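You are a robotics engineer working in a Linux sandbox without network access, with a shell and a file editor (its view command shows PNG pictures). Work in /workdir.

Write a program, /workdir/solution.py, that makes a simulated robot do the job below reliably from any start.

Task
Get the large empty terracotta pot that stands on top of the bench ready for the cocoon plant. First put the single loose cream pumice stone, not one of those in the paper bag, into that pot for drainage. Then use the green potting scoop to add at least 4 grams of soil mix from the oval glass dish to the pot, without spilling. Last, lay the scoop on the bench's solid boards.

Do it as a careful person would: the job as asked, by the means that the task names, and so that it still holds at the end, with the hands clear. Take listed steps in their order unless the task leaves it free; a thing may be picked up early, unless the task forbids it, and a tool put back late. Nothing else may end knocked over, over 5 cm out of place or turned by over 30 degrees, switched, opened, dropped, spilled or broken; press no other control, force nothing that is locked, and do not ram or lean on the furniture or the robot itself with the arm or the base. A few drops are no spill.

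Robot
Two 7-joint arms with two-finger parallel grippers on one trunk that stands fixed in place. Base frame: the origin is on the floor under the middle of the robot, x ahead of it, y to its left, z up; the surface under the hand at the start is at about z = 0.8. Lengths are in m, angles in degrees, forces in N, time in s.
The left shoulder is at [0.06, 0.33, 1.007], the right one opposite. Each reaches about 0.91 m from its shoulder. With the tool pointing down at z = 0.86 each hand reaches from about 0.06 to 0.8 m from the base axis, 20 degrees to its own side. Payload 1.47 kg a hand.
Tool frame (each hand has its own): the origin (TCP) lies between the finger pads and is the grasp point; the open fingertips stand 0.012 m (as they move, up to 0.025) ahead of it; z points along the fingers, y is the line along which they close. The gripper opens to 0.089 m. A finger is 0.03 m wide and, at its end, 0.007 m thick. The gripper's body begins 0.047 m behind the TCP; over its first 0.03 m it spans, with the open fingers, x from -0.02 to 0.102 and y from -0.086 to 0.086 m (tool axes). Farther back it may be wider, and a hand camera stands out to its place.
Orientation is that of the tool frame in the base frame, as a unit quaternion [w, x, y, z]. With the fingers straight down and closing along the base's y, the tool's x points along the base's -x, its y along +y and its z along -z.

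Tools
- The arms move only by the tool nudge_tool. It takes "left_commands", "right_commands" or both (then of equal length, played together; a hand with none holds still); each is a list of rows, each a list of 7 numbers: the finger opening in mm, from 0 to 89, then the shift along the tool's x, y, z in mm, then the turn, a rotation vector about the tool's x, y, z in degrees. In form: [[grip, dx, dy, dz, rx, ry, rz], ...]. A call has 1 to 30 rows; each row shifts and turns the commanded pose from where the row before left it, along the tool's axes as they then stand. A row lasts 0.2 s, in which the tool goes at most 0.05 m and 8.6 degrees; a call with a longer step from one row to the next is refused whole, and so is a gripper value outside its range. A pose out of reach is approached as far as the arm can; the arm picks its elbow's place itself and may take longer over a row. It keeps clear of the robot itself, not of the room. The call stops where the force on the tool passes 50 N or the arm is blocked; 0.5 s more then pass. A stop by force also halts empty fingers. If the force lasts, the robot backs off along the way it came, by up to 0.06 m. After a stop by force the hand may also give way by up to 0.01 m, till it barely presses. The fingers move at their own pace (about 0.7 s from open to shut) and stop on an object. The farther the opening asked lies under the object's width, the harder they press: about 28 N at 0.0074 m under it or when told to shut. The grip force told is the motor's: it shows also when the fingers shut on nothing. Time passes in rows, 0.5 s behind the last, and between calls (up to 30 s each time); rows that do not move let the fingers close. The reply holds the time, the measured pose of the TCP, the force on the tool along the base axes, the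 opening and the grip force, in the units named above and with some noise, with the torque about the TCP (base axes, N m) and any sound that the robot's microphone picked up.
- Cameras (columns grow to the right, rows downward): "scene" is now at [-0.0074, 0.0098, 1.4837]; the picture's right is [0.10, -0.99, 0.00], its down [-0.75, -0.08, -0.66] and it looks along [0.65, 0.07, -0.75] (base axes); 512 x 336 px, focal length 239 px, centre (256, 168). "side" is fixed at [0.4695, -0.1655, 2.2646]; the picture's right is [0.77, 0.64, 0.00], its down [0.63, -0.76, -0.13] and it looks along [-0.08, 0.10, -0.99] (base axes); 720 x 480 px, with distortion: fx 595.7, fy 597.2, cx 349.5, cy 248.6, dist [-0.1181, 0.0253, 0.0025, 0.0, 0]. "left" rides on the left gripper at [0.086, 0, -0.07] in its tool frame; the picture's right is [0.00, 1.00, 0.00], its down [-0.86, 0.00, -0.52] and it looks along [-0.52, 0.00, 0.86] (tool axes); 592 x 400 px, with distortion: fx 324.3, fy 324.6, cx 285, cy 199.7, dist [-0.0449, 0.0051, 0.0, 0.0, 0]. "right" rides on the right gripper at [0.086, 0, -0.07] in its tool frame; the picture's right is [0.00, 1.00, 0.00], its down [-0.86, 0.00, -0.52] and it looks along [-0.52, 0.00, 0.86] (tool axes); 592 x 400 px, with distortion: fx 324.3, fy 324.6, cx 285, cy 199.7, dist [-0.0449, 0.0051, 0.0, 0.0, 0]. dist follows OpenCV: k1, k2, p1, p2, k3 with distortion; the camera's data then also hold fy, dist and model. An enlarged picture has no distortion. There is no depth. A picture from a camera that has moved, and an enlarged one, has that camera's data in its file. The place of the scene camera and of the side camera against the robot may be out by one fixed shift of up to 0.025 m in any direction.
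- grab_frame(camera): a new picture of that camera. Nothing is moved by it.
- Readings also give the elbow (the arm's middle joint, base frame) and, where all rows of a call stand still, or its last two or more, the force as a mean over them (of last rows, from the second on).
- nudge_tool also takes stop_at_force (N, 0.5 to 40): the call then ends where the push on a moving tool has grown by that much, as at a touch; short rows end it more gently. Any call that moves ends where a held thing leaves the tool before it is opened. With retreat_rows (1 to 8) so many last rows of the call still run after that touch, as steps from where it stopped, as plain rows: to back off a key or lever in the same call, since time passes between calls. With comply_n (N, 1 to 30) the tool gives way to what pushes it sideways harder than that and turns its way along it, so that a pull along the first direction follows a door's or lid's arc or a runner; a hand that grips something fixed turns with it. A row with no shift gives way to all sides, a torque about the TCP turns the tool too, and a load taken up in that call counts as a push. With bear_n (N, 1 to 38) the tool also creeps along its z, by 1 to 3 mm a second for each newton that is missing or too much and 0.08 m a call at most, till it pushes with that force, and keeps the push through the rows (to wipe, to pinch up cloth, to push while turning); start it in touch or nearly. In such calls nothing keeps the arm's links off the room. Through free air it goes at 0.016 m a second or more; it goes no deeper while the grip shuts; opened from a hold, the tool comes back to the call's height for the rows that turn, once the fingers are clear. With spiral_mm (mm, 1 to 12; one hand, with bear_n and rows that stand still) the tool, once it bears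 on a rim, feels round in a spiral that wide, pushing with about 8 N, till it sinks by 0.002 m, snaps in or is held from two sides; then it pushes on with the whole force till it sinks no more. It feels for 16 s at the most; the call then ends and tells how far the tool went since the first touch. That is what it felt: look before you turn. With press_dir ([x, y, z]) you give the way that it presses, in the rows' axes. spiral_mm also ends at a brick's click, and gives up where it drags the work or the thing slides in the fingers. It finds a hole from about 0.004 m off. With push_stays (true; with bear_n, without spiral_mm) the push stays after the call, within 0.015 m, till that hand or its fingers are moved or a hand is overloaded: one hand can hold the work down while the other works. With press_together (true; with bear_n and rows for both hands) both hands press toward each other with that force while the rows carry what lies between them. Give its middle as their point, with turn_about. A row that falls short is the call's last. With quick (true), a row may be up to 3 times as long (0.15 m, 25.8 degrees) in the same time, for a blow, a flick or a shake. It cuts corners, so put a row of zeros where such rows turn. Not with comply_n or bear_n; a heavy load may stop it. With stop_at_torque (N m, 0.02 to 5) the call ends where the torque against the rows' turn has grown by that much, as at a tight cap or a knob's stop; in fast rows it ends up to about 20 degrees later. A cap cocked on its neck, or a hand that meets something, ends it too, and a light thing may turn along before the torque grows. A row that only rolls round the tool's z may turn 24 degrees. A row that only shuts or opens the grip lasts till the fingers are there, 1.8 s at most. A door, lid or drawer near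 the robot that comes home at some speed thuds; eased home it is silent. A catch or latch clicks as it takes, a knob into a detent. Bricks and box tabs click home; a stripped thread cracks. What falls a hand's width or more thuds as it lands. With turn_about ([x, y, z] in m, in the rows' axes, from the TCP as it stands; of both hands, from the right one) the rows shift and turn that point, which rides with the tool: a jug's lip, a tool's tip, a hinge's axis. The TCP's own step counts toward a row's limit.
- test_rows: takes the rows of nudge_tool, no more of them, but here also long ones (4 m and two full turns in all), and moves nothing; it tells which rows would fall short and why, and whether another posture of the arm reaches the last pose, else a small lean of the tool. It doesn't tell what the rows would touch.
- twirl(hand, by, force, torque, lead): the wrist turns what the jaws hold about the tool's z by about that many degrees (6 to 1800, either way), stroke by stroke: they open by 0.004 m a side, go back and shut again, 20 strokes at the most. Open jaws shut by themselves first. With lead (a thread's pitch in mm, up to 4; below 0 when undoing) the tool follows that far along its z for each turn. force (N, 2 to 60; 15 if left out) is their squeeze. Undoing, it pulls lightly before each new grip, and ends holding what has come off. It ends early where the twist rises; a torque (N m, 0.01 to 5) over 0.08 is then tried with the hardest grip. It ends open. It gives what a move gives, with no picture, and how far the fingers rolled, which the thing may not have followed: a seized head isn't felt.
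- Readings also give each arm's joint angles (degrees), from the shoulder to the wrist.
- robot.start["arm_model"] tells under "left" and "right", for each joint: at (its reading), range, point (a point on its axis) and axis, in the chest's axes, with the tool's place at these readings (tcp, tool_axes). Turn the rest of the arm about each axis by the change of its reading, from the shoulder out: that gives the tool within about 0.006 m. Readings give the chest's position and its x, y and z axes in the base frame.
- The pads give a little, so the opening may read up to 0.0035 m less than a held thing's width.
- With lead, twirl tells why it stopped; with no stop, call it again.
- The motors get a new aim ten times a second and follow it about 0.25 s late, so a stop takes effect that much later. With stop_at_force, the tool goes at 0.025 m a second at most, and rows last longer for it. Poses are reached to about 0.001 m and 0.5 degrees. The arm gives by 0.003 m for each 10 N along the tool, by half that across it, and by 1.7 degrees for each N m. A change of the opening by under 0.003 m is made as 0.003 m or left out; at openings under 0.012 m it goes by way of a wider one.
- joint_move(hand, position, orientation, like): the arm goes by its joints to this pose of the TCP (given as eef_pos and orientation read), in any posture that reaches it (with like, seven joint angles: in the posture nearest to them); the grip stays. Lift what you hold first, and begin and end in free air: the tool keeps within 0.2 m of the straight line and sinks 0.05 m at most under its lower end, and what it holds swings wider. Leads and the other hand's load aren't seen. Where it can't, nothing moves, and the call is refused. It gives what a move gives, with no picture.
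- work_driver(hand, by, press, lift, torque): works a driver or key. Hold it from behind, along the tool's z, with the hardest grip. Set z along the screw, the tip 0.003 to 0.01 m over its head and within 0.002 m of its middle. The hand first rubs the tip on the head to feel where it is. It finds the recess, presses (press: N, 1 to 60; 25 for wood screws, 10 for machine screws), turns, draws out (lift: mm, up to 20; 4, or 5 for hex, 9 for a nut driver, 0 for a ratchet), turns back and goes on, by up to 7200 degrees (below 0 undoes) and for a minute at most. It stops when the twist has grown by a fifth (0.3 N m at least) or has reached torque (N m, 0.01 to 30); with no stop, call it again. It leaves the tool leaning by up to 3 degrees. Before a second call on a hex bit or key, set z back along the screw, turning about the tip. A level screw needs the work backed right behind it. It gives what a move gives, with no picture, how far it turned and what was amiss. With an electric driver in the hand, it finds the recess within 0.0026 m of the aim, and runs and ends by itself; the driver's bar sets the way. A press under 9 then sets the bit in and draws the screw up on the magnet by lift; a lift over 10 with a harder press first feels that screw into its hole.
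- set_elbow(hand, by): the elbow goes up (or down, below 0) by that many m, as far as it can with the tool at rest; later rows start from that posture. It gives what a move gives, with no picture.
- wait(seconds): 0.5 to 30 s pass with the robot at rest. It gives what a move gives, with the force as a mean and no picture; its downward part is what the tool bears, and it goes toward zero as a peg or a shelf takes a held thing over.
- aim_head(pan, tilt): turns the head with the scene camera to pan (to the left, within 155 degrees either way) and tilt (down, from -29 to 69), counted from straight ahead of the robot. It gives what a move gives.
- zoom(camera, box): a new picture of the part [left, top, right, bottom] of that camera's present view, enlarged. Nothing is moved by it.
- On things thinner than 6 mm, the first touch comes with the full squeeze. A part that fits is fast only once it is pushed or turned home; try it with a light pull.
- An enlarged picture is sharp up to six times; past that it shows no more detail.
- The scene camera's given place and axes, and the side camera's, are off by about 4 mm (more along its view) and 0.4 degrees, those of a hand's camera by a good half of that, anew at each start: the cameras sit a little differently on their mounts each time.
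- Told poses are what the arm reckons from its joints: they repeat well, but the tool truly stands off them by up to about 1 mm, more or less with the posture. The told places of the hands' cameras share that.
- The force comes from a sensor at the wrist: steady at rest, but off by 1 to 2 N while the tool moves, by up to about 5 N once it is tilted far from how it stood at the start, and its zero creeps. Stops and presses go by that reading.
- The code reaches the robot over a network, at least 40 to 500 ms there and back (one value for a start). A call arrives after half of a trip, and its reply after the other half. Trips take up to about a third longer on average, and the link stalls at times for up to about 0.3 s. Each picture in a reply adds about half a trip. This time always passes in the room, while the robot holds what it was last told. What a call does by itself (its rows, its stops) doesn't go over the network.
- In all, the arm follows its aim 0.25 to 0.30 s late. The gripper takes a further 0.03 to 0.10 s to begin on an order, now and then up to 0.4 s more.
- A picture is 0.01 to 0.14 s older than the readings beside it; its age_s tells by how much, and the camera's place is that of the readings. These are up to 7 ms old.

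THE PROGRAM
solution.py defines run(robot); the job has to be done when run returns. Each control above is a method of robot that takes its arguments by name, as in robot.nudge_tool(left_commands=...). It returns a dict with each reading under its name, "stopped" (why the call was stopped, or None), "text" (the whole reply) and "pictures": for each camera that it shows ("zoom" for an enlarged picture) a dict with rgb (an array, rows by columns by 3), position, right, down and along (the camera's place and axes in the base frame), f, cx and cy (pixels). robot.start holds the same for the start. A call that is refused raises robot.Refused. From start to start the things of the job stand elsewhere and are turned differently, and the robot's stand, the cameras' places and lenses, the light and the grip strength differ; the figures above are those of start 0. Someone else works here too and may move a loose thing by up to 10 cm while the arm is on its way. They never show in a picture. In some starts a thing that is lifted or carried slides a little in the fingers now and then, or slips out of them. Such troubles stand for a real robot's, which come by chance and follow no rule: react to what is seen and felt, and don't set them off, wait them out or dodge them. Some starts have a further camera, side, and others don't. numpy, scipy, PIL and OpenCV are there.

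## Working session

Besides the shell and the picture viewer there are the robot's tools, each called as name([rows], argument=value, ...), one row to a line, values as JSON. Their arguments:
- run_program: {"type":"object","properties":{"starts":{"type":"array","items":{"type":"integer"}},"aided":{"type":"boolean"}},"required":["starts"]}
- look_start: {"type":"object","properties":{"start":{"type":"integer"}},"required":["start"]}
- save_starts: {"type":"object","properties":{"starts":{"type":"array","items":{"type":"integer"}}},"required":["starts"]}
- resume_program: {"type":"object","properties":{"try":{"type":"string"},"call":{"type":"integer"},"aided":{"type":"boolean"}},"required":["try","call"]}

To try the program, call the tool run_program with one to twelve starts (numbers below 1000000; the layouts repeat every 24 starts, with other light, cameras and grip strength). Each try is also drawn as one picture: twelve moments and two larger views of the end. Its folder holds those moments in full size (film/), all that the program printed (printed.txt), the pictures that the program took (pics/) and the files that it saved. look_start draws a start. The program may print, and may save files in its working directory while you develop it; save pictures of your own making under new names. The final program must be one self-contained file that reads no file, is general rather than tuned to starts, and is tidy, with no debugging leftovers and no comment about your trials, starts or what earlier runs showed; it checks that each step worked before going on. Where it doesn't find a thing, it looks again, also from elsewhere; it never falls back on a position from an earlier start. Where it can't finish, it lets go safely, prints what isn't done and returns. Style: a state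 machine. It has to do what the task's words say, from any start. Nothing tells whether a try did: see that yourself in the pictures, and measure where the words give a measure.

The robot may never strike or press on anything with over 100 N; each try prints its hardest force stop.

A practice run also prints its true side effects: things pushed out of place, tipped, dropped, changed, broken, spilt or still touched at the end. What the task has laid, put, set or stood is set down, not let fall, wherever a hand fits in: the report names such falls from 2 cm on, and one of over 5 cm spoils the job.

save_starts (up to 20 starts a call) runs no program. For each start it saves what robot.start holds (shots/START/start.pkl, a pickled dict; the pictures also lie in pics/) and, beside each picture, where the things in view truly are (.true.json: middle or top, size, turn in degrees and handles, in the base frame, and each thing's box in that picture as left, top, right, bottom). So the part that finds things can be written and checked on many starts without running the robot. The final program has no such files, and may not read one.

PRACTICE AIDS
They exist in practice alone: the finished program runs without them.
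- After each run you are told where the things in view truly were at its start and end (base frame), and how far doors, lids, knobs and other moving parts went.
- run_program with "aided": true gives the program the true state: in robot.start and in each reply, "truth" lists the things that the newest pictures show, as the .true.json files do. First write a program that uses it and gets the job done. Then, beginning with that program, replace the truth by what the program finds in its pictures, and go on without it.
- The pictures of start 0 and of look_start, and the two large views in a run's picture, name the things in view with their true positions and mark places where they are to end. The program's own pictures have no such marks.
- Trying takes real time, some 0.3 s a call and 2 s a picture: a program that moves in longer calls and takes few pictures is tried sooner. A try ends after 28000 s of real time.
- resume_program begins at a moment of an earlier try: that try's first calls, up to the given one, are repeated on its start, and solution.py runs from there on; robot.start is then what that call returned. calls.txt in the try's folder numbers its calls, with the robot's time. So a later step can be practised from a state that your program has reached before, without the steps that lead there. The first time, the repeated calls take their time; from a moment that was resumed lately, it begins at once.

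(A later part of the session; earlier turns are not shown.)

```bash
cd /workdir/dev; cat p_head.py; cat p_job.py
```

```text
"""Put the pumice stone into the terracotta pot, add a scoop of soil mix, lay the scoop down.

The job is a state machine (class Job). The head camera finds things roughly; a hand camera
looks again just before each approach, and each step is checked before the next begins.
Lengths are in metres, angles in degrees, and places in the base frame.
"""
from collections import Counter
from itertools import product

import cv2
import numpy as np
from scipy import ndimage
from scipy.optimize import least_squares
from scipy.spatial.transform import Rotation

UP = np.array([0.0, 0.0, 1.0])

# The bench, and the part of it that is searched.
BENCH_Z = 0.8
WORK_MIDDLE, WORK_HALF = np.array([0.45, 0.0, BENCH_Z]), (0.32, 0.72)
TALLEST_CLUTTER = 0.12

# The stone, the pot (its profile gives heights and outer radii) and the dish with the soil.
STONE_MIDDLE = 0.011  # over what it lies on
POT_PROFILE = np.array([(0.0, 0.044), (0.078, 0.0575), (0.08, 0.0615), (0.098, 0.063)])
POT_FLOOR_Z, POT_RIM_Z, POT_RADIUS = BENCH_Z + 0.004, BENCH_Z + 0.098, 0.063
SOIL_Z, SOIL_HALF_AXES = BENCH_Z + 0.04, np.array([0.14, 0.092, 0.0])
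DISH_RIM_Z, DISH_HALF_AXES = BENCH_Z + 0.052, np.array([0.16, 0.112, 0.0])

# The scoop. Its frame lies at the middle of its length: x toward the bowl's tip, z out of the bowl.
HANDLE_EDGE = [(-0.095, 0.0015), (-0.085, 0.0035), (-0.07, 0.005), (-0.035, 0.0055), (0.02, 0.0038)]
BOWL_EDGE = [(0.0205, 0.006), (0.024, 0.0135), (0.04, 0.021), (0.078, 0.021), (0.09, 0.017), (0.095, 0.007)]
SCOOP_TIP = np.array([0.095, 0.0, 0.0])
SCOOP_REST_Z, SCOOP_REST_PITCH = BENCH_Z + 0.0112, 5.0
GREEN = 0.16  # the least Tones.green of its paint
# How far a guess at its pose may be out: along its x, y and z, and about them.
SLACK_ON_BOARDS = np.array([0.01, 0.01, 0.001, 1, 1, 6])
SLACK_ON_SOIL = np.array([0.01, 0.01, 0.012, 6, 12, 6])
SLACK_IN_HAND = np.array([0.012, 0.002, 0.004, 3, 6, 1.5])

# Points of a hand, in its tool's frame, and openings of the fingers.
CAMERA, CAMERA_CORNER, KNUCKLES = np.array([(0.086, 0, -0.07), (0.102, 0, -0.047), (0, 0, -0.044)])
FINGERTIPS = 0.0245
WIDE_OPEN, STONE_OPENING, SCOOP_OPENING = 0.089, 0.055, 0.034

# How things are held and carried.
SCOOP_GRASP = -0.003  # the fingertips, along the scoop's x
SCOOP_LEANS = (26, 19, 12, 4, -4, -12)  # of the hand, the best first; it cannot dig with one below 0
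SCOOP_HEADING = 120.0  # while digging and pouring
TRAVEL_Z, CARRY_Z = 1.05, 0.94
STROKES = [(0.823, 0.0), (0.82, 0.025), (0.82, -0.025)]  # through the soil: the tip's z, and how far aside

# The stone and the soil are measured by the area that they cover (square metres).
STONE_IN_POT = 2e-4
EMPTY = 0.3e-4  # of the scoop's bowl: less than one grain
ENOUGH = 11e-4  # of the scoop's bowl: about 8 g
ENOUGH_IN_POT = 20e-4  # of the pot's floor: over 5 g

# How often a state may be entered before the job is given up.
PATIENCE = 8
MORE_PATIENCE = {"find_stone": 12, "pick_stone": 14, "survey": 24, "recover": 20}


def log(*a):  # DEV
    f = lambda x: '(' + ' '.join(f(y) for y in x) + ')' if isinstance(x, (tuple, list, np.ndarray)) else '%.4g' % round(float(x), 4) if isinstance(x, (float, np.floating)) else str(x)  # DEV
    open('log.txt', 'a').write(' '.join(f(x) for x in a) + '\n')  # DEV
class Setback(Exception):
    """A step did not go as planned; the job has to look again before it goes on."""


class Refusal(Setback):
    """The robot refused a call, and nothing has moved."""


# ---------------------------------------------------------------- geometry

def turn(axis, degrees):
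    return Rotation.from_euler(axis, degrees, degrees=True).as_matrix()


def toward(heading):
    return turn("z", heading)[:, 0]


def heading_of(vector):
    return float(np.degrees(np.arctan2(vector[1], vector[0])))


def at_height(place, z):
    return np.array([place[0], place[1], z])


def apart(a, b):
    """The level distance between places."""
    return np.linalg.norm((a - b)[..., :2], axis=-1)


def grid(middle, half, step):
    """Level points, step apart, up to half (one length, or one for x and one for y) from middle."""
    xs, ys = (np.arange(-round(h / step), round(h / step) + 1) * step for h in np.broadcast_to(half, 2))
    return np.stack(np.meshgrid(xs, ys, [0.0], indexing="ij"), -1)[:, :, 0] + middle


class Pose:
    """A rigid frame: its origin p and its axes, the columns of R."""

    def __init__(self, p, R):
        self.p, self.R = np.array(p, float), np.array(R, float)

    def __matmul__(self, other):
        return Pose(self.apply(other.p), self.R @ other.R)

    def apply(self, points):
        return np.asarray(points) @ self.R.T + self.p

    def inverse(self):
        return Pose(-self.R.T @ self.p, self.R.T)

    def raised(self, dz):
        return Pose(self.p + dz * UP, self.R)


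def tool_axes(heading, lean=0.0):
    """Fingers down and the camera toward heading; lean swings the fingertips that way too."""
    return turn("z", heading + 180) @ np.diag([-1.0, 1.0, -1.0]) @ turn("y", lean)


def scoop_axes(heading, pitch, roll=0.0):
    return turn("z", heading) @ turn("y", -pitch) @ turn("x", roll)


def lying_scoop(place, heading):
    return Pose(at_height(place, SCOOP_REST_Z), scoop_axes(heading, SCOOP_REST_PITCH))


def oval_radius(frame, points, half_axes):
    """How far out the points lie in a level oval round the frame's origin: 1 at its edge."""
    return np.linalg.norm(frame.inverse().apply(points)[..., :2] / half_axes[:2], axis=-1)


def outline(edge, spacing=0.002):
    """Evenly spaced points round a flat, symmetric shape, given one of its halves."""
    corners = np.array(edge + [(s, -w) for s, w in edge[::-1]] + edge[:1])
    along = np.r_[0, np.cumsum(np.linalg.norm(np.diff(corners, axis=0), axis=1))]
    marks = np.arange(0, along[-1], spacing)
    return np.stack([np.interp(marks, along, corners[:, 0]), np.interp(marks, along, corners[:, 1]), 0 * marks], 1)


CIRCLE = np.array([toward(a) for a in range(0, 360, 10)])
SCOOP_OUTLINE = outline(HANDLE_EDGE + BOWL_EDGE)


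# ---------------------------------------------------------------- the job

def home_in(name, place, go, see):
    """Go toward a thing and look again, till it is seen where the hand was aimed. Gives its place."""
    for _ in range(4):
        go(place)
        aimed, place = place, see(place)
        if place is None:
            raise Setback(f"the {name} is not where it was")
        if apart(aimed, place) < 0.01:
            return place
    raise Setback(f"the {name} does not stay in its place")


def scoop_grasp(scoop, lean):
    """The tool's pose that takes the scoop by its handle, just behind the bowl."""
    sample_scoop = lying_scoop(np.zeros(3), 0.0)
    return scoop @ sample_scoop.inverse() @ grasp_from_above(np.array([SCOOP_GRASP, 0.0, BENCH_Z]), 0.0, lean)


class Job:
    """The state machine. Each state is a method that returns the next state, or None at the end.

    align_head > survey > find_stone > pick_stone > place_stone > check_stone > survey >
    pick_scoop > dig > pour > lay_scoop > check_job. A setback leads by recover to a new survey;
    a state that keeps coming back leads to give_up. The left hand moves the stone, the right the scoop.
    """

    def __init__(self, robot):
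        self.link = Link(robot)
        self.left, self.right = self.hands = Hand(self.link, "left"), Hand(self.link, "right")
        self.head, self.head_shift = None, np.zeros(3)
        self.bench = self.pot = self.dish = self.stone = self.scoop = None
        self.hold = None  # the scoop's pose in the right hand's frame
        self.scoop_home = self.bare_floor = None
        self.tried_places, self.tried_headings = [], []
        self.stone_lifted = self.stone_in_pot = self.scoop_loaded = self.scoop_laid = False
        self.poured = 0.0
        self.visits = Counter()

    def run(self):
        state = self.align_head
        while state:
            name = state.__name__
            self.visits[name] += 1
            log('==', name, self.link.readings['time_s'])  # DEV
            if self.visits[name] > MORE_PATIENCE.get(name, PATIENCE):
                state = self.give_up
            try:
                state = state()
            except Setback as setback:
                print(f"{name}: {setback}")
                log('!!', setback)  # DEV
                state = self.recover

    def next_step(self):
        if not self.stone_in_pot:
            if self.left.holds:
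                return self.place_stone
            return self.check_stone if self.stone_lifted else self.find_stone
        if self.right.holds:
            return self.dig if self.poured < ENOUGH else self.lay_scoop
        return self.check_job if self.scoop_laid and self.poured >= ENOUGH else self.pick_scoop

    # ---- looking and planning

    def head_view(self, middle=None, half=None):
        """The head camera's view, or an enlarged one of the bench round middle."""
        if middle is None:
            view = self.head = View(self.link.call("grab_frame", camera="scene")["pictures"]["scene"])
        else:
            corners = self.head.pixels(at_height(middle, BENCH_Z) + 1.15 * half * CIRCLE)
            size = np.array(self.head.rgb.shape[1::-1])
            box = np.r_[np.clip(corners.min(0), 0, size - 40), np.clip(corners.max(0), 40, size)]
            view = View(self.link.call("zoom", camera="scene", box=box.astype(int).tolist())["pictures"]["zoom"])
        view.eye += self.head_shift
        return view

    def hand_views(self):
        """Views of the whole bench from the free hands, each with the place that it looks at."""
        for hand in self.hands:
            if not hand.holds:
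                for y in (0.4, 0.1):
                    place = WORK_MIDDLE + [0.0, y * hand.outward, 0.0]
                    self.work_with(hand).travel(hand.over(place, 1.24))
                    yield hand.look(), place

    def search(self, find, name, view):
        """Find a thing in the given view, or else from elsewhere."""
        found = find(view, WORK_MIDDLE, WORK_HALF)
        if found is not None:
            return found
        for view, place in self.hand_views():
            found = find(view, place, (0.3, 0.4))
            if found is not None:
                return found
        raise Setback(f"the {name} is not to be seen")

    def work_with(self, hand):
        (self.right if hand is self.left else self.left).park()
        return hand

    def crowding(self, pose, opening):
        """How deep the hand would reach into the things round it, summed over its outermost points."""
        points = pose.apply(hand_bulk(opening))
        heights = self.bench.height_at(points)
        heights[apart(points, self.pot) < POT_RADIUS + 0.012] = POT_RIM_Z - BENCH_Z
        heights[oval_radius(self.dish, points, DISH_HALF_AXES + 0.012) < 1] = DISH_RIM_Z - BENCH_Z
        return float((np.maximum(BENCH_Z + heights + 0.006 - points[:, 2], 0) * (heights > 0)).sum())

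    # ---- getting one's bearings

    def align_head(self):
        """The head camera's place is known only roughly: compare its view of the pot with a hand's."""
        for hand in self.hands:
            hand.park()
        self.link.call("aim_head", pan=0, tilt=55)
        rough = find_pot(self.head_view(), WORK_MIDDLE, WORK_HALF)
        if rough is not None:
            hand = self.right if rough[1] < 0 else self.left
            hand.travel(hand.over(rough, 1.18))
            exact = find_pot(hand.look(), rough, 0.045)
            if exact is not None:
                self.head_shift += exact - rough
        log('shift', self.head_shift)  # DEV
        return self.survey

    def survey(self):
        for hand in self.hands:
            hand.park()
        view = self.head_view()
        self.pot = self.search(find_pot, "pot", view)
        self.dish = self.search(find_dish, "dish", view)
        self.scoop = self.spot_scoop(view, WORK_MIDDLE, WORK_HALF)
        things = [np.vstack([at_height(self.pot, BENCH_Z + z) + r * CIRCLE for z, r in POT_PROFILE]),
                  np.vstack([self.dish.raised(dz).apply(CIRCLE * DISH_HALF_AXES) for dz in (-0.03, 0.012)])]
        if self.scoop:
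            things.append(self.scoop.apply(SCOOP_OUTLINE))
        self.bench = Bench(view, things)
        cv2.imwrite('bench%d.png' % self.visits['survey'], np.clip(self.bench.plan.rgb * np.where(self.bench.room > 0, 1, .6)[..., None] + self.bench.heights[..., None] * [0, 900, 0], 0, 255).astype(np.uint8)[::-1, ::-1, ::-1])  # DEV
        return self.next_step()

    def recover(self):
        """Put a held scoop back, emptied over the dish; get the hands clear of the bench; look afresh."""
        if self.right.holds:
            lowest = (self.right.pose @ self.hold).apply(SCOOP_OUTLINE)[:, 2].min()
            self.right.rise(self.right.pose.p[2] + CARRY_Z - lowest)
            if self.scoop_loaded:
                self.scoop_loaded = False
                self.carry_over(self.dish.p)
                self.tip_out(at_height(self.dish.p, BENCH_Z + 0.08))
            self.right.put_back()
        self.scoop_loaded = False
        for hand in self.hands:
            hand.rise(0.96)
            if not hand.holds and hand.opening != WIDE_OPEN:
                hand.grip(WIDE_OPEN)
        return self.survey if self.head else self.align_head

    # ---- the stone

    def stone_candidates(self):
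        """Places that may be the stone: on the boards, in the dish, and as the hands' cameras see them."""
        for y in (0.42, 0.0, -0.42):
            middle = WORK_MIDDLE + [0.0, y, 0.0]
            places = find_stones(self.head_view(middle, 0.28), middle, (0.25, 0.28), 0.35)
            yield from filter(self.bench.surrounds, places)
        self.left.travel(self.left.over(self.dish.p, 1.15))
        yield from find_stones_on_soil(self.left.look(), self.dish)
        for view, place in self.hand_views():
            yield from filter(self.bench.surrounds, find_stones(view, place, (0.25, 0.3), 0.25))

    def find_stone(self):
        self.left.park()
        for place in self.stone_candidates():
            if all(apart(place, other) > 0.02 for other in self.tried_places):
                self.stone = place
                self.tried_places.append(place)
                return self.pick_stone
        self.tried_places.clear()
        raise Setback("the stone is not to be seen")

    def stone_grasp(self):
        """A grasp with room round the hand, from a side that has not been tried yet."""
        under, away = self.stone - STONE_MIDDLE * UP, heading_of(self.stone - self.left.shoulder)

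        def cost(choice):
            heading, lean = choice
            tried = sum(abs((heading - other + 90) % 180 - 90) < 25 for other in self.tried_headings)
            crowding = self.crowding(grasp_from_above(under, heading, lean), STONE_OPENING)
            return 50 * crowding + tried + abs(heading - away + 20) / 400 + abs(lean) / 30

        choices = sorted(product(away + np.arange(-90, 91, 15), (0, 15, -12, -21)), key=cost)
        return self.left.reachable((grasp_from_above(under, *choice) for choice in choices), TRAVEL_Z - BENCH_Z)

    def pick_stone(self):
        hand, on_soil = self.work_with(self.left), self.stone[2] > SOIL_Z
        grasp = self.stone_grasp()
        self.tried_headings.append(heading_of(grasp.R[:, 0]))
        hand.grip(STONE_OPENING)
        hand.travel(grasp.raised(0.16))
        for likeness, height in ((0.46, 0.075), (0.28, 0.04)):
            view = hand.look()
            seen = find_stones_on_soil(view, self.dish) if on_soil else find_stones(view, self.stone, 0.15, likeness)
            if not seen:
                raise Setback("the stone is not where it seemed to be")
            self.tried_places.clear()
            shift, self.stone = seen[0] - self.stone, seen[0]
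            if np.linalg.norm(shift) > 0.03:
                return self.pick_stone
            grasp = Pose(grasp.p + shift, grasp.R)
            hand.move(grasp.raised(height))
        if hand.feel(grasp, force=5) and hand.pose.p[2] > grasp.p[2] + (0.015 if on_soil else 0.005):
            raise Setback("the fingers met something on their way down")
        hand.take()
        if not 0.016 < hand.width < 0.036:
            hand.grip(STONE_OPENING)
            raise Setback("the fingers did not close on the stone")
        self.stone_lifted = True
        hand.move(grasp.raised(0.02), step=0.008)
        hand.move(grasp.raised(0.135))
        return self.place_stone

    def place_stone(self):
        """Lower the stone into the pot till the hand's knuckles are just above the rim, and let go."""
        hand = self.work_with(self.left)

        def in_mouth(pot):
            turns = (tool_axes(heading_of(pot - hand.shoulder), lean) for lean in (0, 10, 20, 30, 40))
            return hand.reachable((Pose(pot + 0.01 * UP - R @ KNUCKLES, R) for R in turns), 0.1)

        self.pot = home_in("pot", self.pot, lambda pot: hand.move(in_mouth(pot).raised(0.1)),
                           lambda pot: self.spot_pot(hand, pot))
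        low = in_mouth(self.pot)
        hand.move(low.raised(0.07))
        if hand.feel(low, force=2.5):
            if hand.pose.p[2] > low.p[2] + 0.014:
                raise Setback("the hand met the pot too early")
            hand.move(hand.pose.raised(0.003))
        hand.grip(hand.width + 0.007)
        hand.move(low.raised(0.1))
        return self.check_stone

    def spot_pot(self, hand, near):
        """The pot's place as the hand's camera sees it, or else the head's."""
        seen = find_pot(hand.look(), near, 0.14)
        return find_pot(self.head_view(), near, 0.25) if seen is None else seen

    def look_into_pot(self):
        hand = self.work_with(self.left)
        hand.rise(0.98)
        hand.grip(WIDE_OPEN)
        self.pot = home_in("pot", self.pot, lambda pot: hand.travel(hand.over(pot, 1.12)),
                           lambda pot: self.spot_pot(hand, pot))
        return PotFloor(hand.look(), self.pot)

    def check_stone(self):
        self.bare_floor = self.look_into_pot()
        log('stone area', 1e4 * self.bare_floor.stone_area())  # DEV
        self.stone_in_pot, self.stone_lifted = self.bare_floor.stone_area() > STONE_IN_POT, False
        return self.survey

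    # ---- the scoop

    def spot_scoop(self, view, middle, half):
        """The scoop's rough pose, on the boards or (if it has slipped there) on the soil, or None."""
        on_soil = find_scoop(view, self.dish.p, 0.25, SOIL_Z + 0.01)
        if on_soil and oval_radius(self.dish, on_soil.p, DISH_HALF_AXES) < 1:
            return on_soil
        return find_scoop(view, middle, half)

    def locate_scoop(self):
        """The exact pose of the scoop, which lies under the right hand."""
        view = self.right.look()
        rough = self.spot_scoop(view, self.scoop.p, 0.22)
        if rough is None:
            raise Setback("the scoop is not where it was")
        if rough.p[2] > SOIL_Z:
            return fit_scoop([view, self.head_view()], rough, SLACK_ON_SOIL)[0]
        scoop = fit_scoop([view], rough, SLACK_ON_BOARDS)[0]
        return lying_scoop(scoop.p, heading_of(scoop.R[:, 0]))

    def check_hold(self):
        """See how the scoop sits in the fingers now. Gives the area of soil in its bowl."""
        view, tool = self.right.look(), self.right.pose
        scoop, share = fit_scoop([view], tool @ self.hold, SLACK_IN_HAND)
        h = tool.inverse() @ scoop; log('hold', share, h.p, np.degrees(np.arcsin(h.R[2, 0])), np.degrees(np.arcsin(h.R[1, 2])), 'load', 1e4 * soil_in_bowl(view, scoop))  # DEV
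        if share < 0.35 or not self.right.holds:
            raise Setback("the scoop does not sit in the fingers as it should")
        self.hold = tool.inverse() @ scoop
        return soil_in_bowl(view, scoop)

    def scoop_at(self, place, ahead, z, pitch, roll=0.0):
        """The tool's pose that has the scoop's tip at height z, so far ahead of a place."""
        axes = scoop_axes(SCOOP_HEADING, pitch, roll)
        tip = at_height(place + ahead * toward(SCOOP_HEADING), z)
        return Pose(tip - axes @ SCOOP_TIP, axes) @ self.hold.inverse()

    def pick_scoop(self):
        """Take the scoop; if the hand cannot lean as digging needs, lay it in a handier place first."""
        hand = self.work_with(self.right)
        self.scoop = self.scoop or self.search(self.spot_scoop, "scoop", self.head_view())
        grasps = {scoop_grasp(self.scoop, lean): lean for lean in SCOOP_LEANS}
        grasp = hand.reachable(sorted(grasps, key=lambda pose: self.crowding(pose, SCOOP_OPENING)), 0.22)
        lean = grasps[grasp]
        log('lean', lean, [self.crowding(g, SCOOP_OPENING) for g in grasps])  # DEV
        hand.grip(WIDE_OPEN)
        hand.travel(grasp.raised(0.2))
        for height in (0.07, 0.03):
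            aimed, self.scoop = self.scoop, self.locate_scoop()
            log('scoop at', self.scoop.p, heading_of(self.scoop.R[:, 0]), np.degrees(np.arcsin(self.scoop.R[2, :2])))  # DEV
            if apart(aimed.apply(SCOOP_OUTLINE), self.scoop.apply(SCOOP_OUTLINE)).max() > 0.035:
                return self.pick_scoop
            grasp = scoop_grasp(self.scoop, lean)
            hand.opening = SCOOP_OPENING
            hand.move(grasp.raised(height))
        if hand.feel(grasp.raised(-0.008), force=4) and hand.pose.p[2] > grasp.p[2] + 0.008:
            raise Setback("the fingers met something on their way down")
        hand.move(hand.pose.raised(0.002))
        hand.take()
        if not hand.holds or hand.width > 0.014:
            hand.grip(SCOOP_OPENING)
            raise Setback("the fingers did not close on the scoop's handle")
        self.hold, self.scoop_laid = hand.pose.inverse() @ self.scoop, False
        if self.scoop_home is None:
            self.scoop_home = self.scoop.p
        self.check_hold()
        hand.move(hand.pose.raised(0.02), step=0.008)
        hand.rise()
        return self.next_step() if lean > 0 else self.lay_scoop

    def spot_dish(self, near):
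        dish = find_dish(self.head_view(), near, 0.35)
        self.dish = dish or self.dish
        return dish and dish.p

    def dig(self):
        """Draw the scoop through the soil, and rock off over the dish whatever sits loosely."""
        hand = self.work_with(self.right)
        hand.travel(self.scoop_at(self.dish.p, -0.06, 0.97, -20))
        for z, aside in STROKES:
            self.check_hold()
            middle = home_in("dish", self.dish.p, lambda dish: hand.move(self.scoop_at(dish, -0.04, 0.915, -25)),
                             self.spot_dish)
            at = middle + aside * toward(SCOOP_HEADING + 90)
            hand.move(self.scoop_at(at, -0.06, 0.885, -35))
            self.scoop_loaded = True
            stroke = [(-0.055, z + 0.022, -35), (-0.03, z + 0.002, -35), (0.005, z, -28)]
            hand.feel(*(self.scoop_at(at, *point) for point in stroke), force=8)
            out = [(0.015, 0.85, -20), (0.02, 0.89, -8), (0.02, 0.915, 0)]
            hand.move(*(self.scoop_at(at, *point) for point in out), step=0.006, spin=3)
            self.check_hold()
            rocks = [(0, 22), (0, -22), (-18, 0), (0, 22), (0, -22), (0, 0)]
            hand.move(*(self.scoop_at(at, 0.02, 0.915, *rock) for rock in rocks), spin=6)
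            load = self.check_hold()
            if load + self.poured >= ENOUGH:
                break
        if load <= EMPTY:
            raise Setback("the scoop came up empty")
        self.carry_over(self.dish.p)
        return self.pour

    def carry_over(self, place):
        self.right.move(self.scoop_at(place, 0.03, CARRY_Z, 0), step=0.016, spin=2)

    def tip_out(self, mouth):
        """Tip the scoop over the middle of a vessel's mouth till its bowl is seen to be empty."""
        def pose(ahead, above, pitch, roll=0.0):
            tool = self.scoop_at(mouth, ahead, mouth[2] + above, pitch, roll)
            return tool.raised(max(0.0, mouth[2] + 0.008 - tool.apply(CAMERA_CORNER)[2]))

        way = [(0.02, 0.018, -20), (0.008, -0.005, -40), (-0.003, -0.015, -60), (-0.008, -0.015, -80)]
        self.right.move(*(pose(*point) for point in way), step=0.005, spin=3)
        for pitch in (-100, -108, -115):
            self.right.move(*(pose(-0.012, -0.012, pitch, roll) for roll in (0, 15, -15, 0)), step=0.012, spin=5)
            if self.check_hold() <= EMPTY:
                self.scoop_loaded = False
                break
        self.right.move(pose(-0.005, 0.02, -80), pose(0.01, 0.045, -45), pose(0.03, 0.06, -10))

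    def pour(self):
        self.pot = home_in("pot", self.pot, self.carry_over, lambda pot: self.spot_pot(self.right, pot))
        load = self.check_hold()
        self.tip_out(self.pot)
        self.poured += load
        if self.scoop_loaded:
            raise Setback("soil stays in the scoop")
        return self.next_step()

    def resting_places(self):
        """Poses of the scoop on bare boards, clear of everything and handy; near where it lay first."""
        places = grid(self.scoop_home, 0.3, 0.015).reshape(-1, 3)
        rated = []
        for heading in (60, 90, 30, 120):
            points = places[:, None] + SCOOP_OUTLINE[::8] @ turn("z", heading).T
            to_dish = (oval_radius(self.dish, points, DISH_HALF_AXES) - 1) * DISH_HALF_AXES[1]
            to_pot = apart(points, self.pot) - POT_RADIUS
            room = np.minimum.reduce([self.bench.room_at(points), to_pot, to_dish]).min(1)
            costs = apart(places, self.scoop_home) - 10 * np.minimum(room, 0.045) + abs(heading - 60) / 1000
            rated += [(costs[k], k, heading) for k in np.flatnonzero(room > 0.015)]
        rests = (lying_scoop(places[k], heading) for _, k, heading in sorted(rated))
        return (rest for rest in rests if self.right.posture(scoop_grasp(rest, SCOOP_LEANS[1])))

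    def lay_scoop(self):
        hand = self.work_with(self.right)
        tools = (rest @ self.hold.inverse() for rest in self.resting_places())
        down = hand.reachable((tool for tool in tools if not self.crowding(tool, SCOOP_OPENING)), 0.2)
        self.scoop = down @ self.hold
        if abs(heading_of((hand.pose.inverse() @ down).R[:, 0])) > 75:
            hand.travel(down.raised(0.2))
        hand.rise(1.0)
        hand.move(down.raised(0.17), down.raised(0.05))
        self.check_hold()
        down = self.scoop @ self.hold.inverse()
        hand.move(down.raised(0.03))
        if not hand.feel(down.raised(-0.015), force=2.5) or hand.pose.p[2] > down.p[2] + 0.024:
            raise Setback("the scoop did not come to rest on the boards")
        hand.grip(SCOOP_OPENING)
        hand.move(hand.pose.raised(0.03), step=0.01)
        hand.opening = WIDE_OPEN
        hand.move(down.raised(0.18))
        self.scoop = self.locate_scoop()
        if self.bench.room_at(self.scoop.apply(SCOOP_OUTLINE)).min() <= 0:
            raise Setback("the scoop does not lie on the bare boards")
        self.scoop_laid = True
        return self.next_step()

    # ---- the end

    def check_job(self):
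        soil = self.look_into_pot().soil_area(self.bare_floor)
        print('soil area %.1f' % (1e4 * soil), 'poured %.1f' % (1e4 * self.poured), {k: n for k, n in self.visits.items() if n > 1})  # DEV
        if soil < ENOUGH_IN_POT:
            self.poured = 0.0
            raise Setback("there is too little soil in the pot")
        self.left.park()
        print("Done: the stone and the soil mix are in the pot, and the scoop lies on the bench.")
        return None

    def give_up(self):
        """Put what the hands hold back where it was taken from, park them, and tell what is left to do."""
        for hand in self.hands:
            for step in (hand.put_back, hand.park):
                try:
                    step()
                except Setback as setback:
                    print(f"give_up: {setback}")
        steps = {"the stone is not in the pot": self.stone_in_pot,
                 "the pot is not seen to hold 4 g of soil mix": self.poured >= ENOUGH,
                 "the scoop has not been laid on the boards": self.scoop_laid}
        missing = [text for text, done in steps.items() if not done] or ["the result could not be checked"]
        print(f"Not done: {'; '.join(missing)}.")
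        return None


def run(robot):
    Job(robot).run()
```

```bash
cd /workdir/dev; cat p_arm.py; cat f_move.py; cat f_stone.py; cat build.py
```

```text
# ---------------------------------------------------------------- the robot

class Kinematics:
    """One arm's joints, to find postures with the elbow up and every joint well inside its range."""

    def __init__(self, start, side):
        model = start["arm_model"][side]
        chest = Pose(start["chest position"], np.transpose(start["chest axes"]))
        self.home = np.radians(model["at"])
        self.low, self.high = np.radians(model["range"]).T
        self.points = chest.apply(model["point"])
        self.axes = np.array(model["axis"]) @ chest.R.T
        self.axes /= np.linalg.norm(self.axes, axis=1, keepdims=True)
        self.tool = chest @ Pose(model["tcp"], Rotation.from_matrix(np.transpose(model["tool_axes"])).as_matrix())

    def forward(self, joints):
        frame, points, axes = Pose(np.zeros(3), np.eye(3)), [], []
        turns = Rotation.from_rotvec(self.axes * (joints - self.home)[:, None]).as_matrix()
        for point, axis, R in zip(self.points, self.axes, turns):
            points.append(frame.apply(point))
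            axes.append(frame.R @ axis)
            frame = frame @ Pose(point - R @ point, R)
        return frame @ self.tool, np.array(points), np.array(axes)

    def _descend(self, goal, joints, steps=70):
        for step in range(steps):
            tool, points, axes = self.forward(joints)
            error = np.r_[goal.p - tool.p, 0.3 * Rotation.from_matrix(goal.R @ tool.R.T).as_rotvec()]
            jacobian = np.vstack([np.cross(axes, tool.p - points).T, 0.3 * axes.T])
            inverse = jacobian.T @ np.linalg.inv(jacobian @ jacobian.T + 1e-4 * np.eye(6))
            change = inverse @ error
            if step < steps - 10:
                strain = (2 * joints - self.low - self.high) / (self.high - self.low)
                wish = -2.0 * strain ** 7 - 0.05 * strain
                wish[:3] += 2.0 * np.cross(axes[:3], points[3] - points[:3])[:, 2]
                change += 0.3 * (wish - inverse @ jacobian @ wish)
            joints = np.clip(joints + change / max(1.0, 4 * np.abs(change).max()), self.low, self.high)
        return joints, np.linalg.norm(error), points[3, 2]

    def solve(self, goal, present):
        """A good posture (degrees) that reaches the goal, or None."""
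        present, postures = np.radians(present), []
        for wrist in (-130, 0, 130):
            joints, error, elbow = self._descend(goal, np.radians([20, 0, 0, 90, 0, 90, wrist]))
            margin = np.minimum(joints - self.low, self.high - joints).min()
            if error < 0.002 and margin > 0.1 and elbow > 1.04:
                cost = 3 * max(0.0, 0.5 - margin) - 3 * elbow + 0.05 * np.abs(joints - present).sum()
                postures.append((cost, np.degrees(joints).tolist()))
        return min(postures)[1] if postures else None


class Link:
    """The robot's controls, with the newest readings."""

    def __init__(self, robot):
        self.robot, self.readings = robot, dict(robot.start)

    def call(self, control, **arguments):
        try:
            reply = getattr(self.robot, control)(**arguments)
        except self.robot.Refused as refusal:
            raise Refusal(f"{control} was refused: {refusal}") from refusal
        self.readings.update(reply)
        if reply.get('truth'): log('  truth', *[(t['name'][:5], t['centre'], t['yaw'], t['tilt']) for t in (reply['truth']['things'] if isinstance(reply['truth'], dict) else reply['truth']) if t['name'] in ('pumice stone', 'large terracotta pot', 'green potting scoop', 'oval glass dish')])  # DEV
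        return reply


class Hand:
    def __init__(self, link, side):
        self.link, self.side = link, side
        self.kinematics = Kinematics(link.robot.start, side)
        self.shoulder = self.kinematics.points[1]
        self.outward = 1.0 if side == "left" else -1.0
        self.opening, self.taken_at = WIDE_OPEN, None

    @property
    def pose(self):
        w, x, y, z = self.link.readings[f"{self.side}_orientation"]
        return Pose(self.link.readings[f"{self.side}_eef_pos"], Rotation.from_quat([x, y, z, w]).as_matrix())

    @property
    def width(self):
        return self.link.readings[f"{self.side}_width"]

    @property
    def holds(self):
        return self.opening == 0 and self.width > 0.003

    def look(self):
        return View(self.link.call("grab_frame", camera=self.side)["pictures"][self.side])

    def posture(self, pose):
        return self.kinematics.solve(pose, self.link.readings[f"{self.side}_joint angles"])

    def reachable(self, poses, rise=0.0):
        """The first of the poses that the arm can take, also when it is raised by rise."""
        for pose in poses:
            if self.posture(pose) and (not rise or self.posture(pose.raised(rise))):
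                return pose
        raise Setback(f"the place is out of the {self.side} hand's reach")

    def _rows(self, poses, step, spin):
        rows, last = [], self.pose
        for pose in poses:
            start, way = last, last.inverse() @ pose
            twist = Rotation.from_matrix(way.R).as_rotvec(degrees=True)
            count = int(max(np.linalg.norm(way.p) / step, np.linalg.norm(twist) / spin)) + 1
            for share in np.arange(1, count + 1) / count:
                now = start @ Pose(share * way.p, Rotation.from_rotvec(share * twist, degrees=True).as_matrix())
                shift = (last.inverse() @ now).p
                rows.append([1000.0 * self.opening, *(1000 * shift).tolist(), *(twist / count).tolist()])
                last = now
        return rows

    def _play(self, rows, **options):
        held = self.holds
        for first in range(0, len(rows), 30):
            commands = {f"{self.side}_commands": rows[first:first + 30]}
            stopped = self.link.call("nudge_tool", **commands, **options)["stopped"]
            r = self.link.readings; log('  nudge t', r['time_s'], self.side, self.pose.p, 'w', self.width, 'F', r[self.side + '_force'], np.round(r[self.side + '_joint angles']), stopped)  # DEV
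            if held and not self.holds:
                raise Setback(f"the {self.side} hand lost what it held")
            if stopped:
                return stopped
        return None

    def move(self, *poses, step=0.03, spin=7.0):
        """Go through the poses along straight lines, by at most step and spin in 0.2 s."""
        stopped = self._play(self._rows(poses, step, spin))
        if stopped or np.linalg.norm(self.pose.p - poses[-1].p) > 0.012:
            raise Setback(f"the {self.side} hand fell short: {stopped or 'out of reach'}")

    def feel(self, *poses, force):
        """Go slowly through the poses till the hand meets something; tells whether it did."""
        return bool(self._play(self._rows(poses, 0.004, 3.0), stop_at_force=force))

    def grip(self, opening):
        self.opening = opening
        self._play([[1000.0 * opening] + [0.0] * 6])

    def take(self):
        self.taken_at = self.pose
        self.grip(0.0)

    def put_back(self):
        """Lower what the hand holds where it was taken, till it touches, and let go."""
        if self.holds:
            self.travel(self.taken_at.raised(0.15))
            self.feel(self.taken_at.raised(-0.01), force=2.5)
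            self.grip(self.width + 0.025)

    def rise(self, z=TRAVEL_Z):
        """Go straight up to z, as far as the arm allows."""
        if self.pose.p[2] < z - 0.01:
            self._play(self._rows([self.pose.raised(z - self.pose.p[2])], 0.03, 7.0))

    def _swing(self, pose, joints):
        held = self.holds
        x, y, z, w = Rotation.from_matrix(pose.R).as_quat().tolist()
        reply = self.link.call("joint_move", hand=self.side, position=pose.p.tolist(), orientation=[w, x, y, z],
                               like=joints)
        r = self.link.readings; log('  joint t', r['time_s'], self.side, self.pose.p, 'w', self.width, np.round(r[self.side + '_joint angles']), reply['stopped'])  # DEV
        if reply["stopped"] or held and not self.holds:
            raise Setback(f"the {self.side} hand's move was cut short: {reply['stopped'] or 'it lost what it held'}")

    def travel(self, pose):
        """Go by the joints, well above the bench, into a good posture; then down to the pose."""
        self.rise()
        above = pose.raised(max(0.0, TRAVEL_Z - pose.p[2]))
        joints = self.posture(above)
        if joints is None:
            raise Setback(f"the place is out of the {self.side} hand's reach")
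        try:
            self._swing(above, joints)
        except Refusal:
            log('!! refused')  # DEV
            self.link.call("set_elbow", hand=self.side, by=0.2)
            self.move(above)
        if above.p[2] > pose.p[2]:
            self.move(pose)

    def park(self):
        aside = Pose([0.44, 0.5 * self.outward, 1.16], tool_axes(0.0))
        if np.linalg.norm(self.pose.p - aside.p) > 0.02:
            self.travel(aside)

    def over(self, place, z):
        """A pose that has the camera right above a place, at height z, looking down at it."""
        away = heading_of(place - self.shoulder)
        turns = (tool_axes(away + swing, lean) for lean in (24, 12) for swing in (0, 40, -40, 80, -80))
        return self.reachable(Pose(at_height(place, z) - R @ CAMERA, R) for R in turns)


def grasp_from_above(place, heading, lean):
    """The tool's pose that has the shut fingers' tips all but touching a place on a level surface."""
    axes = tool_axes(heading, lean)
    fingertips = place + (0.002 + 0.015 * np.sin(np.radians(abs(lean)))) * UP
    return Pose(fingertips - axes @ [0.0, 0.0, FINGERTIPS], axes)


def hand_bulk(opening):
    """Outermost points of a hand, in its tool's frame."""
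    finger, knuckle = opening / 2 + 0.007, 0.053 + 0.37 * opening
    half = [(0.015, finger, 0.02), (-0.015, finger, 0.02), (0.015, finger + 0.02, -0.01),
            (-0.015, finger + 0.02, -0.01), (0.02, knuckle, -0.047), (-0.02, knuckle, -0.047),
            (0.06, 0.03, -0.047), (0.102, 0.03, -0.047), (-0.067, 0.02, -0.075), (-0.12, 0.04, -0.2)]
    return np.array(half + [(x, -y, z) for x, y, z in half])


# fault: things seem to have been moved by 10 cm after they were last seen
import random
def _off():
    return 0.1 * toward(random.uniform(0, 360))
def _once(name, change):
    old = getattr(Job, name)
    def new(self):
        if self.visits[name] == 1:
            random.seed(int(self.pot[0] * 1e5) + len(name)); change(self); log('FAULT', name)
        return old(self)
    new.__name__ = name
    setattr(Job, name, new)
def _stone(j): j.stone = j.stone + _off()
def _pot(j): j.pot = j.pot + _off()
def _dish(j): j.dish = Pose(j.dish.p + _off(), j.dish.R)
def _scoop(j): j.scoop = Pose(j.scoop.p + _off(), j.scoop.R @ turn('z', random.uniform(-30, 30)))
for n, c in (('pick_stone', _stone), ('place_stone', _pot), ('pick_scoop', _scoop), ('dig', _dish), ('pour', _pot), ('check_job', _pot)):
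    _once(n, c)
# fault: the stone falls out over the dish; the job ends once the stone is in the pot
_place = Job.place_stone
def place_stone(self):
    if self.visits['place_stone'] == 1:
        h = self.left; k = int(self.pot[1] * 1000) % 3
        h.move(Pose(at_height(self.dish.p + [0.0, 0.04 * (k - 1), 0], 0.96), h.pose.R))
        h.grip(0.05); h.grip(0.0)
        raise Setback('FAULT')
    return _place(self)
Job.place_stone = place_stone
def pick_scoop(self):
    return None
Job.pick_scoop = pick_scoop
import sys,re
s=''.join(open('/workdir/dev/'+f).read() for f in ('p_head.py','p_vis.py','p_arm.py','p_job.py'))
if 'final' in sys.argv: s=''.join(l for l in s.splitlines(True) if not l.rstrip().endswith('# DEV'))
for a in sys.argv[1:]:
    if a.endswith('.py'): s+='\n\n'+open('/workdir/dev/'+a).read()
compile(s,'solution.py','exec'); open('/workdir/solution.py','w').write(s); print(s.count('\n'),'lines')
```

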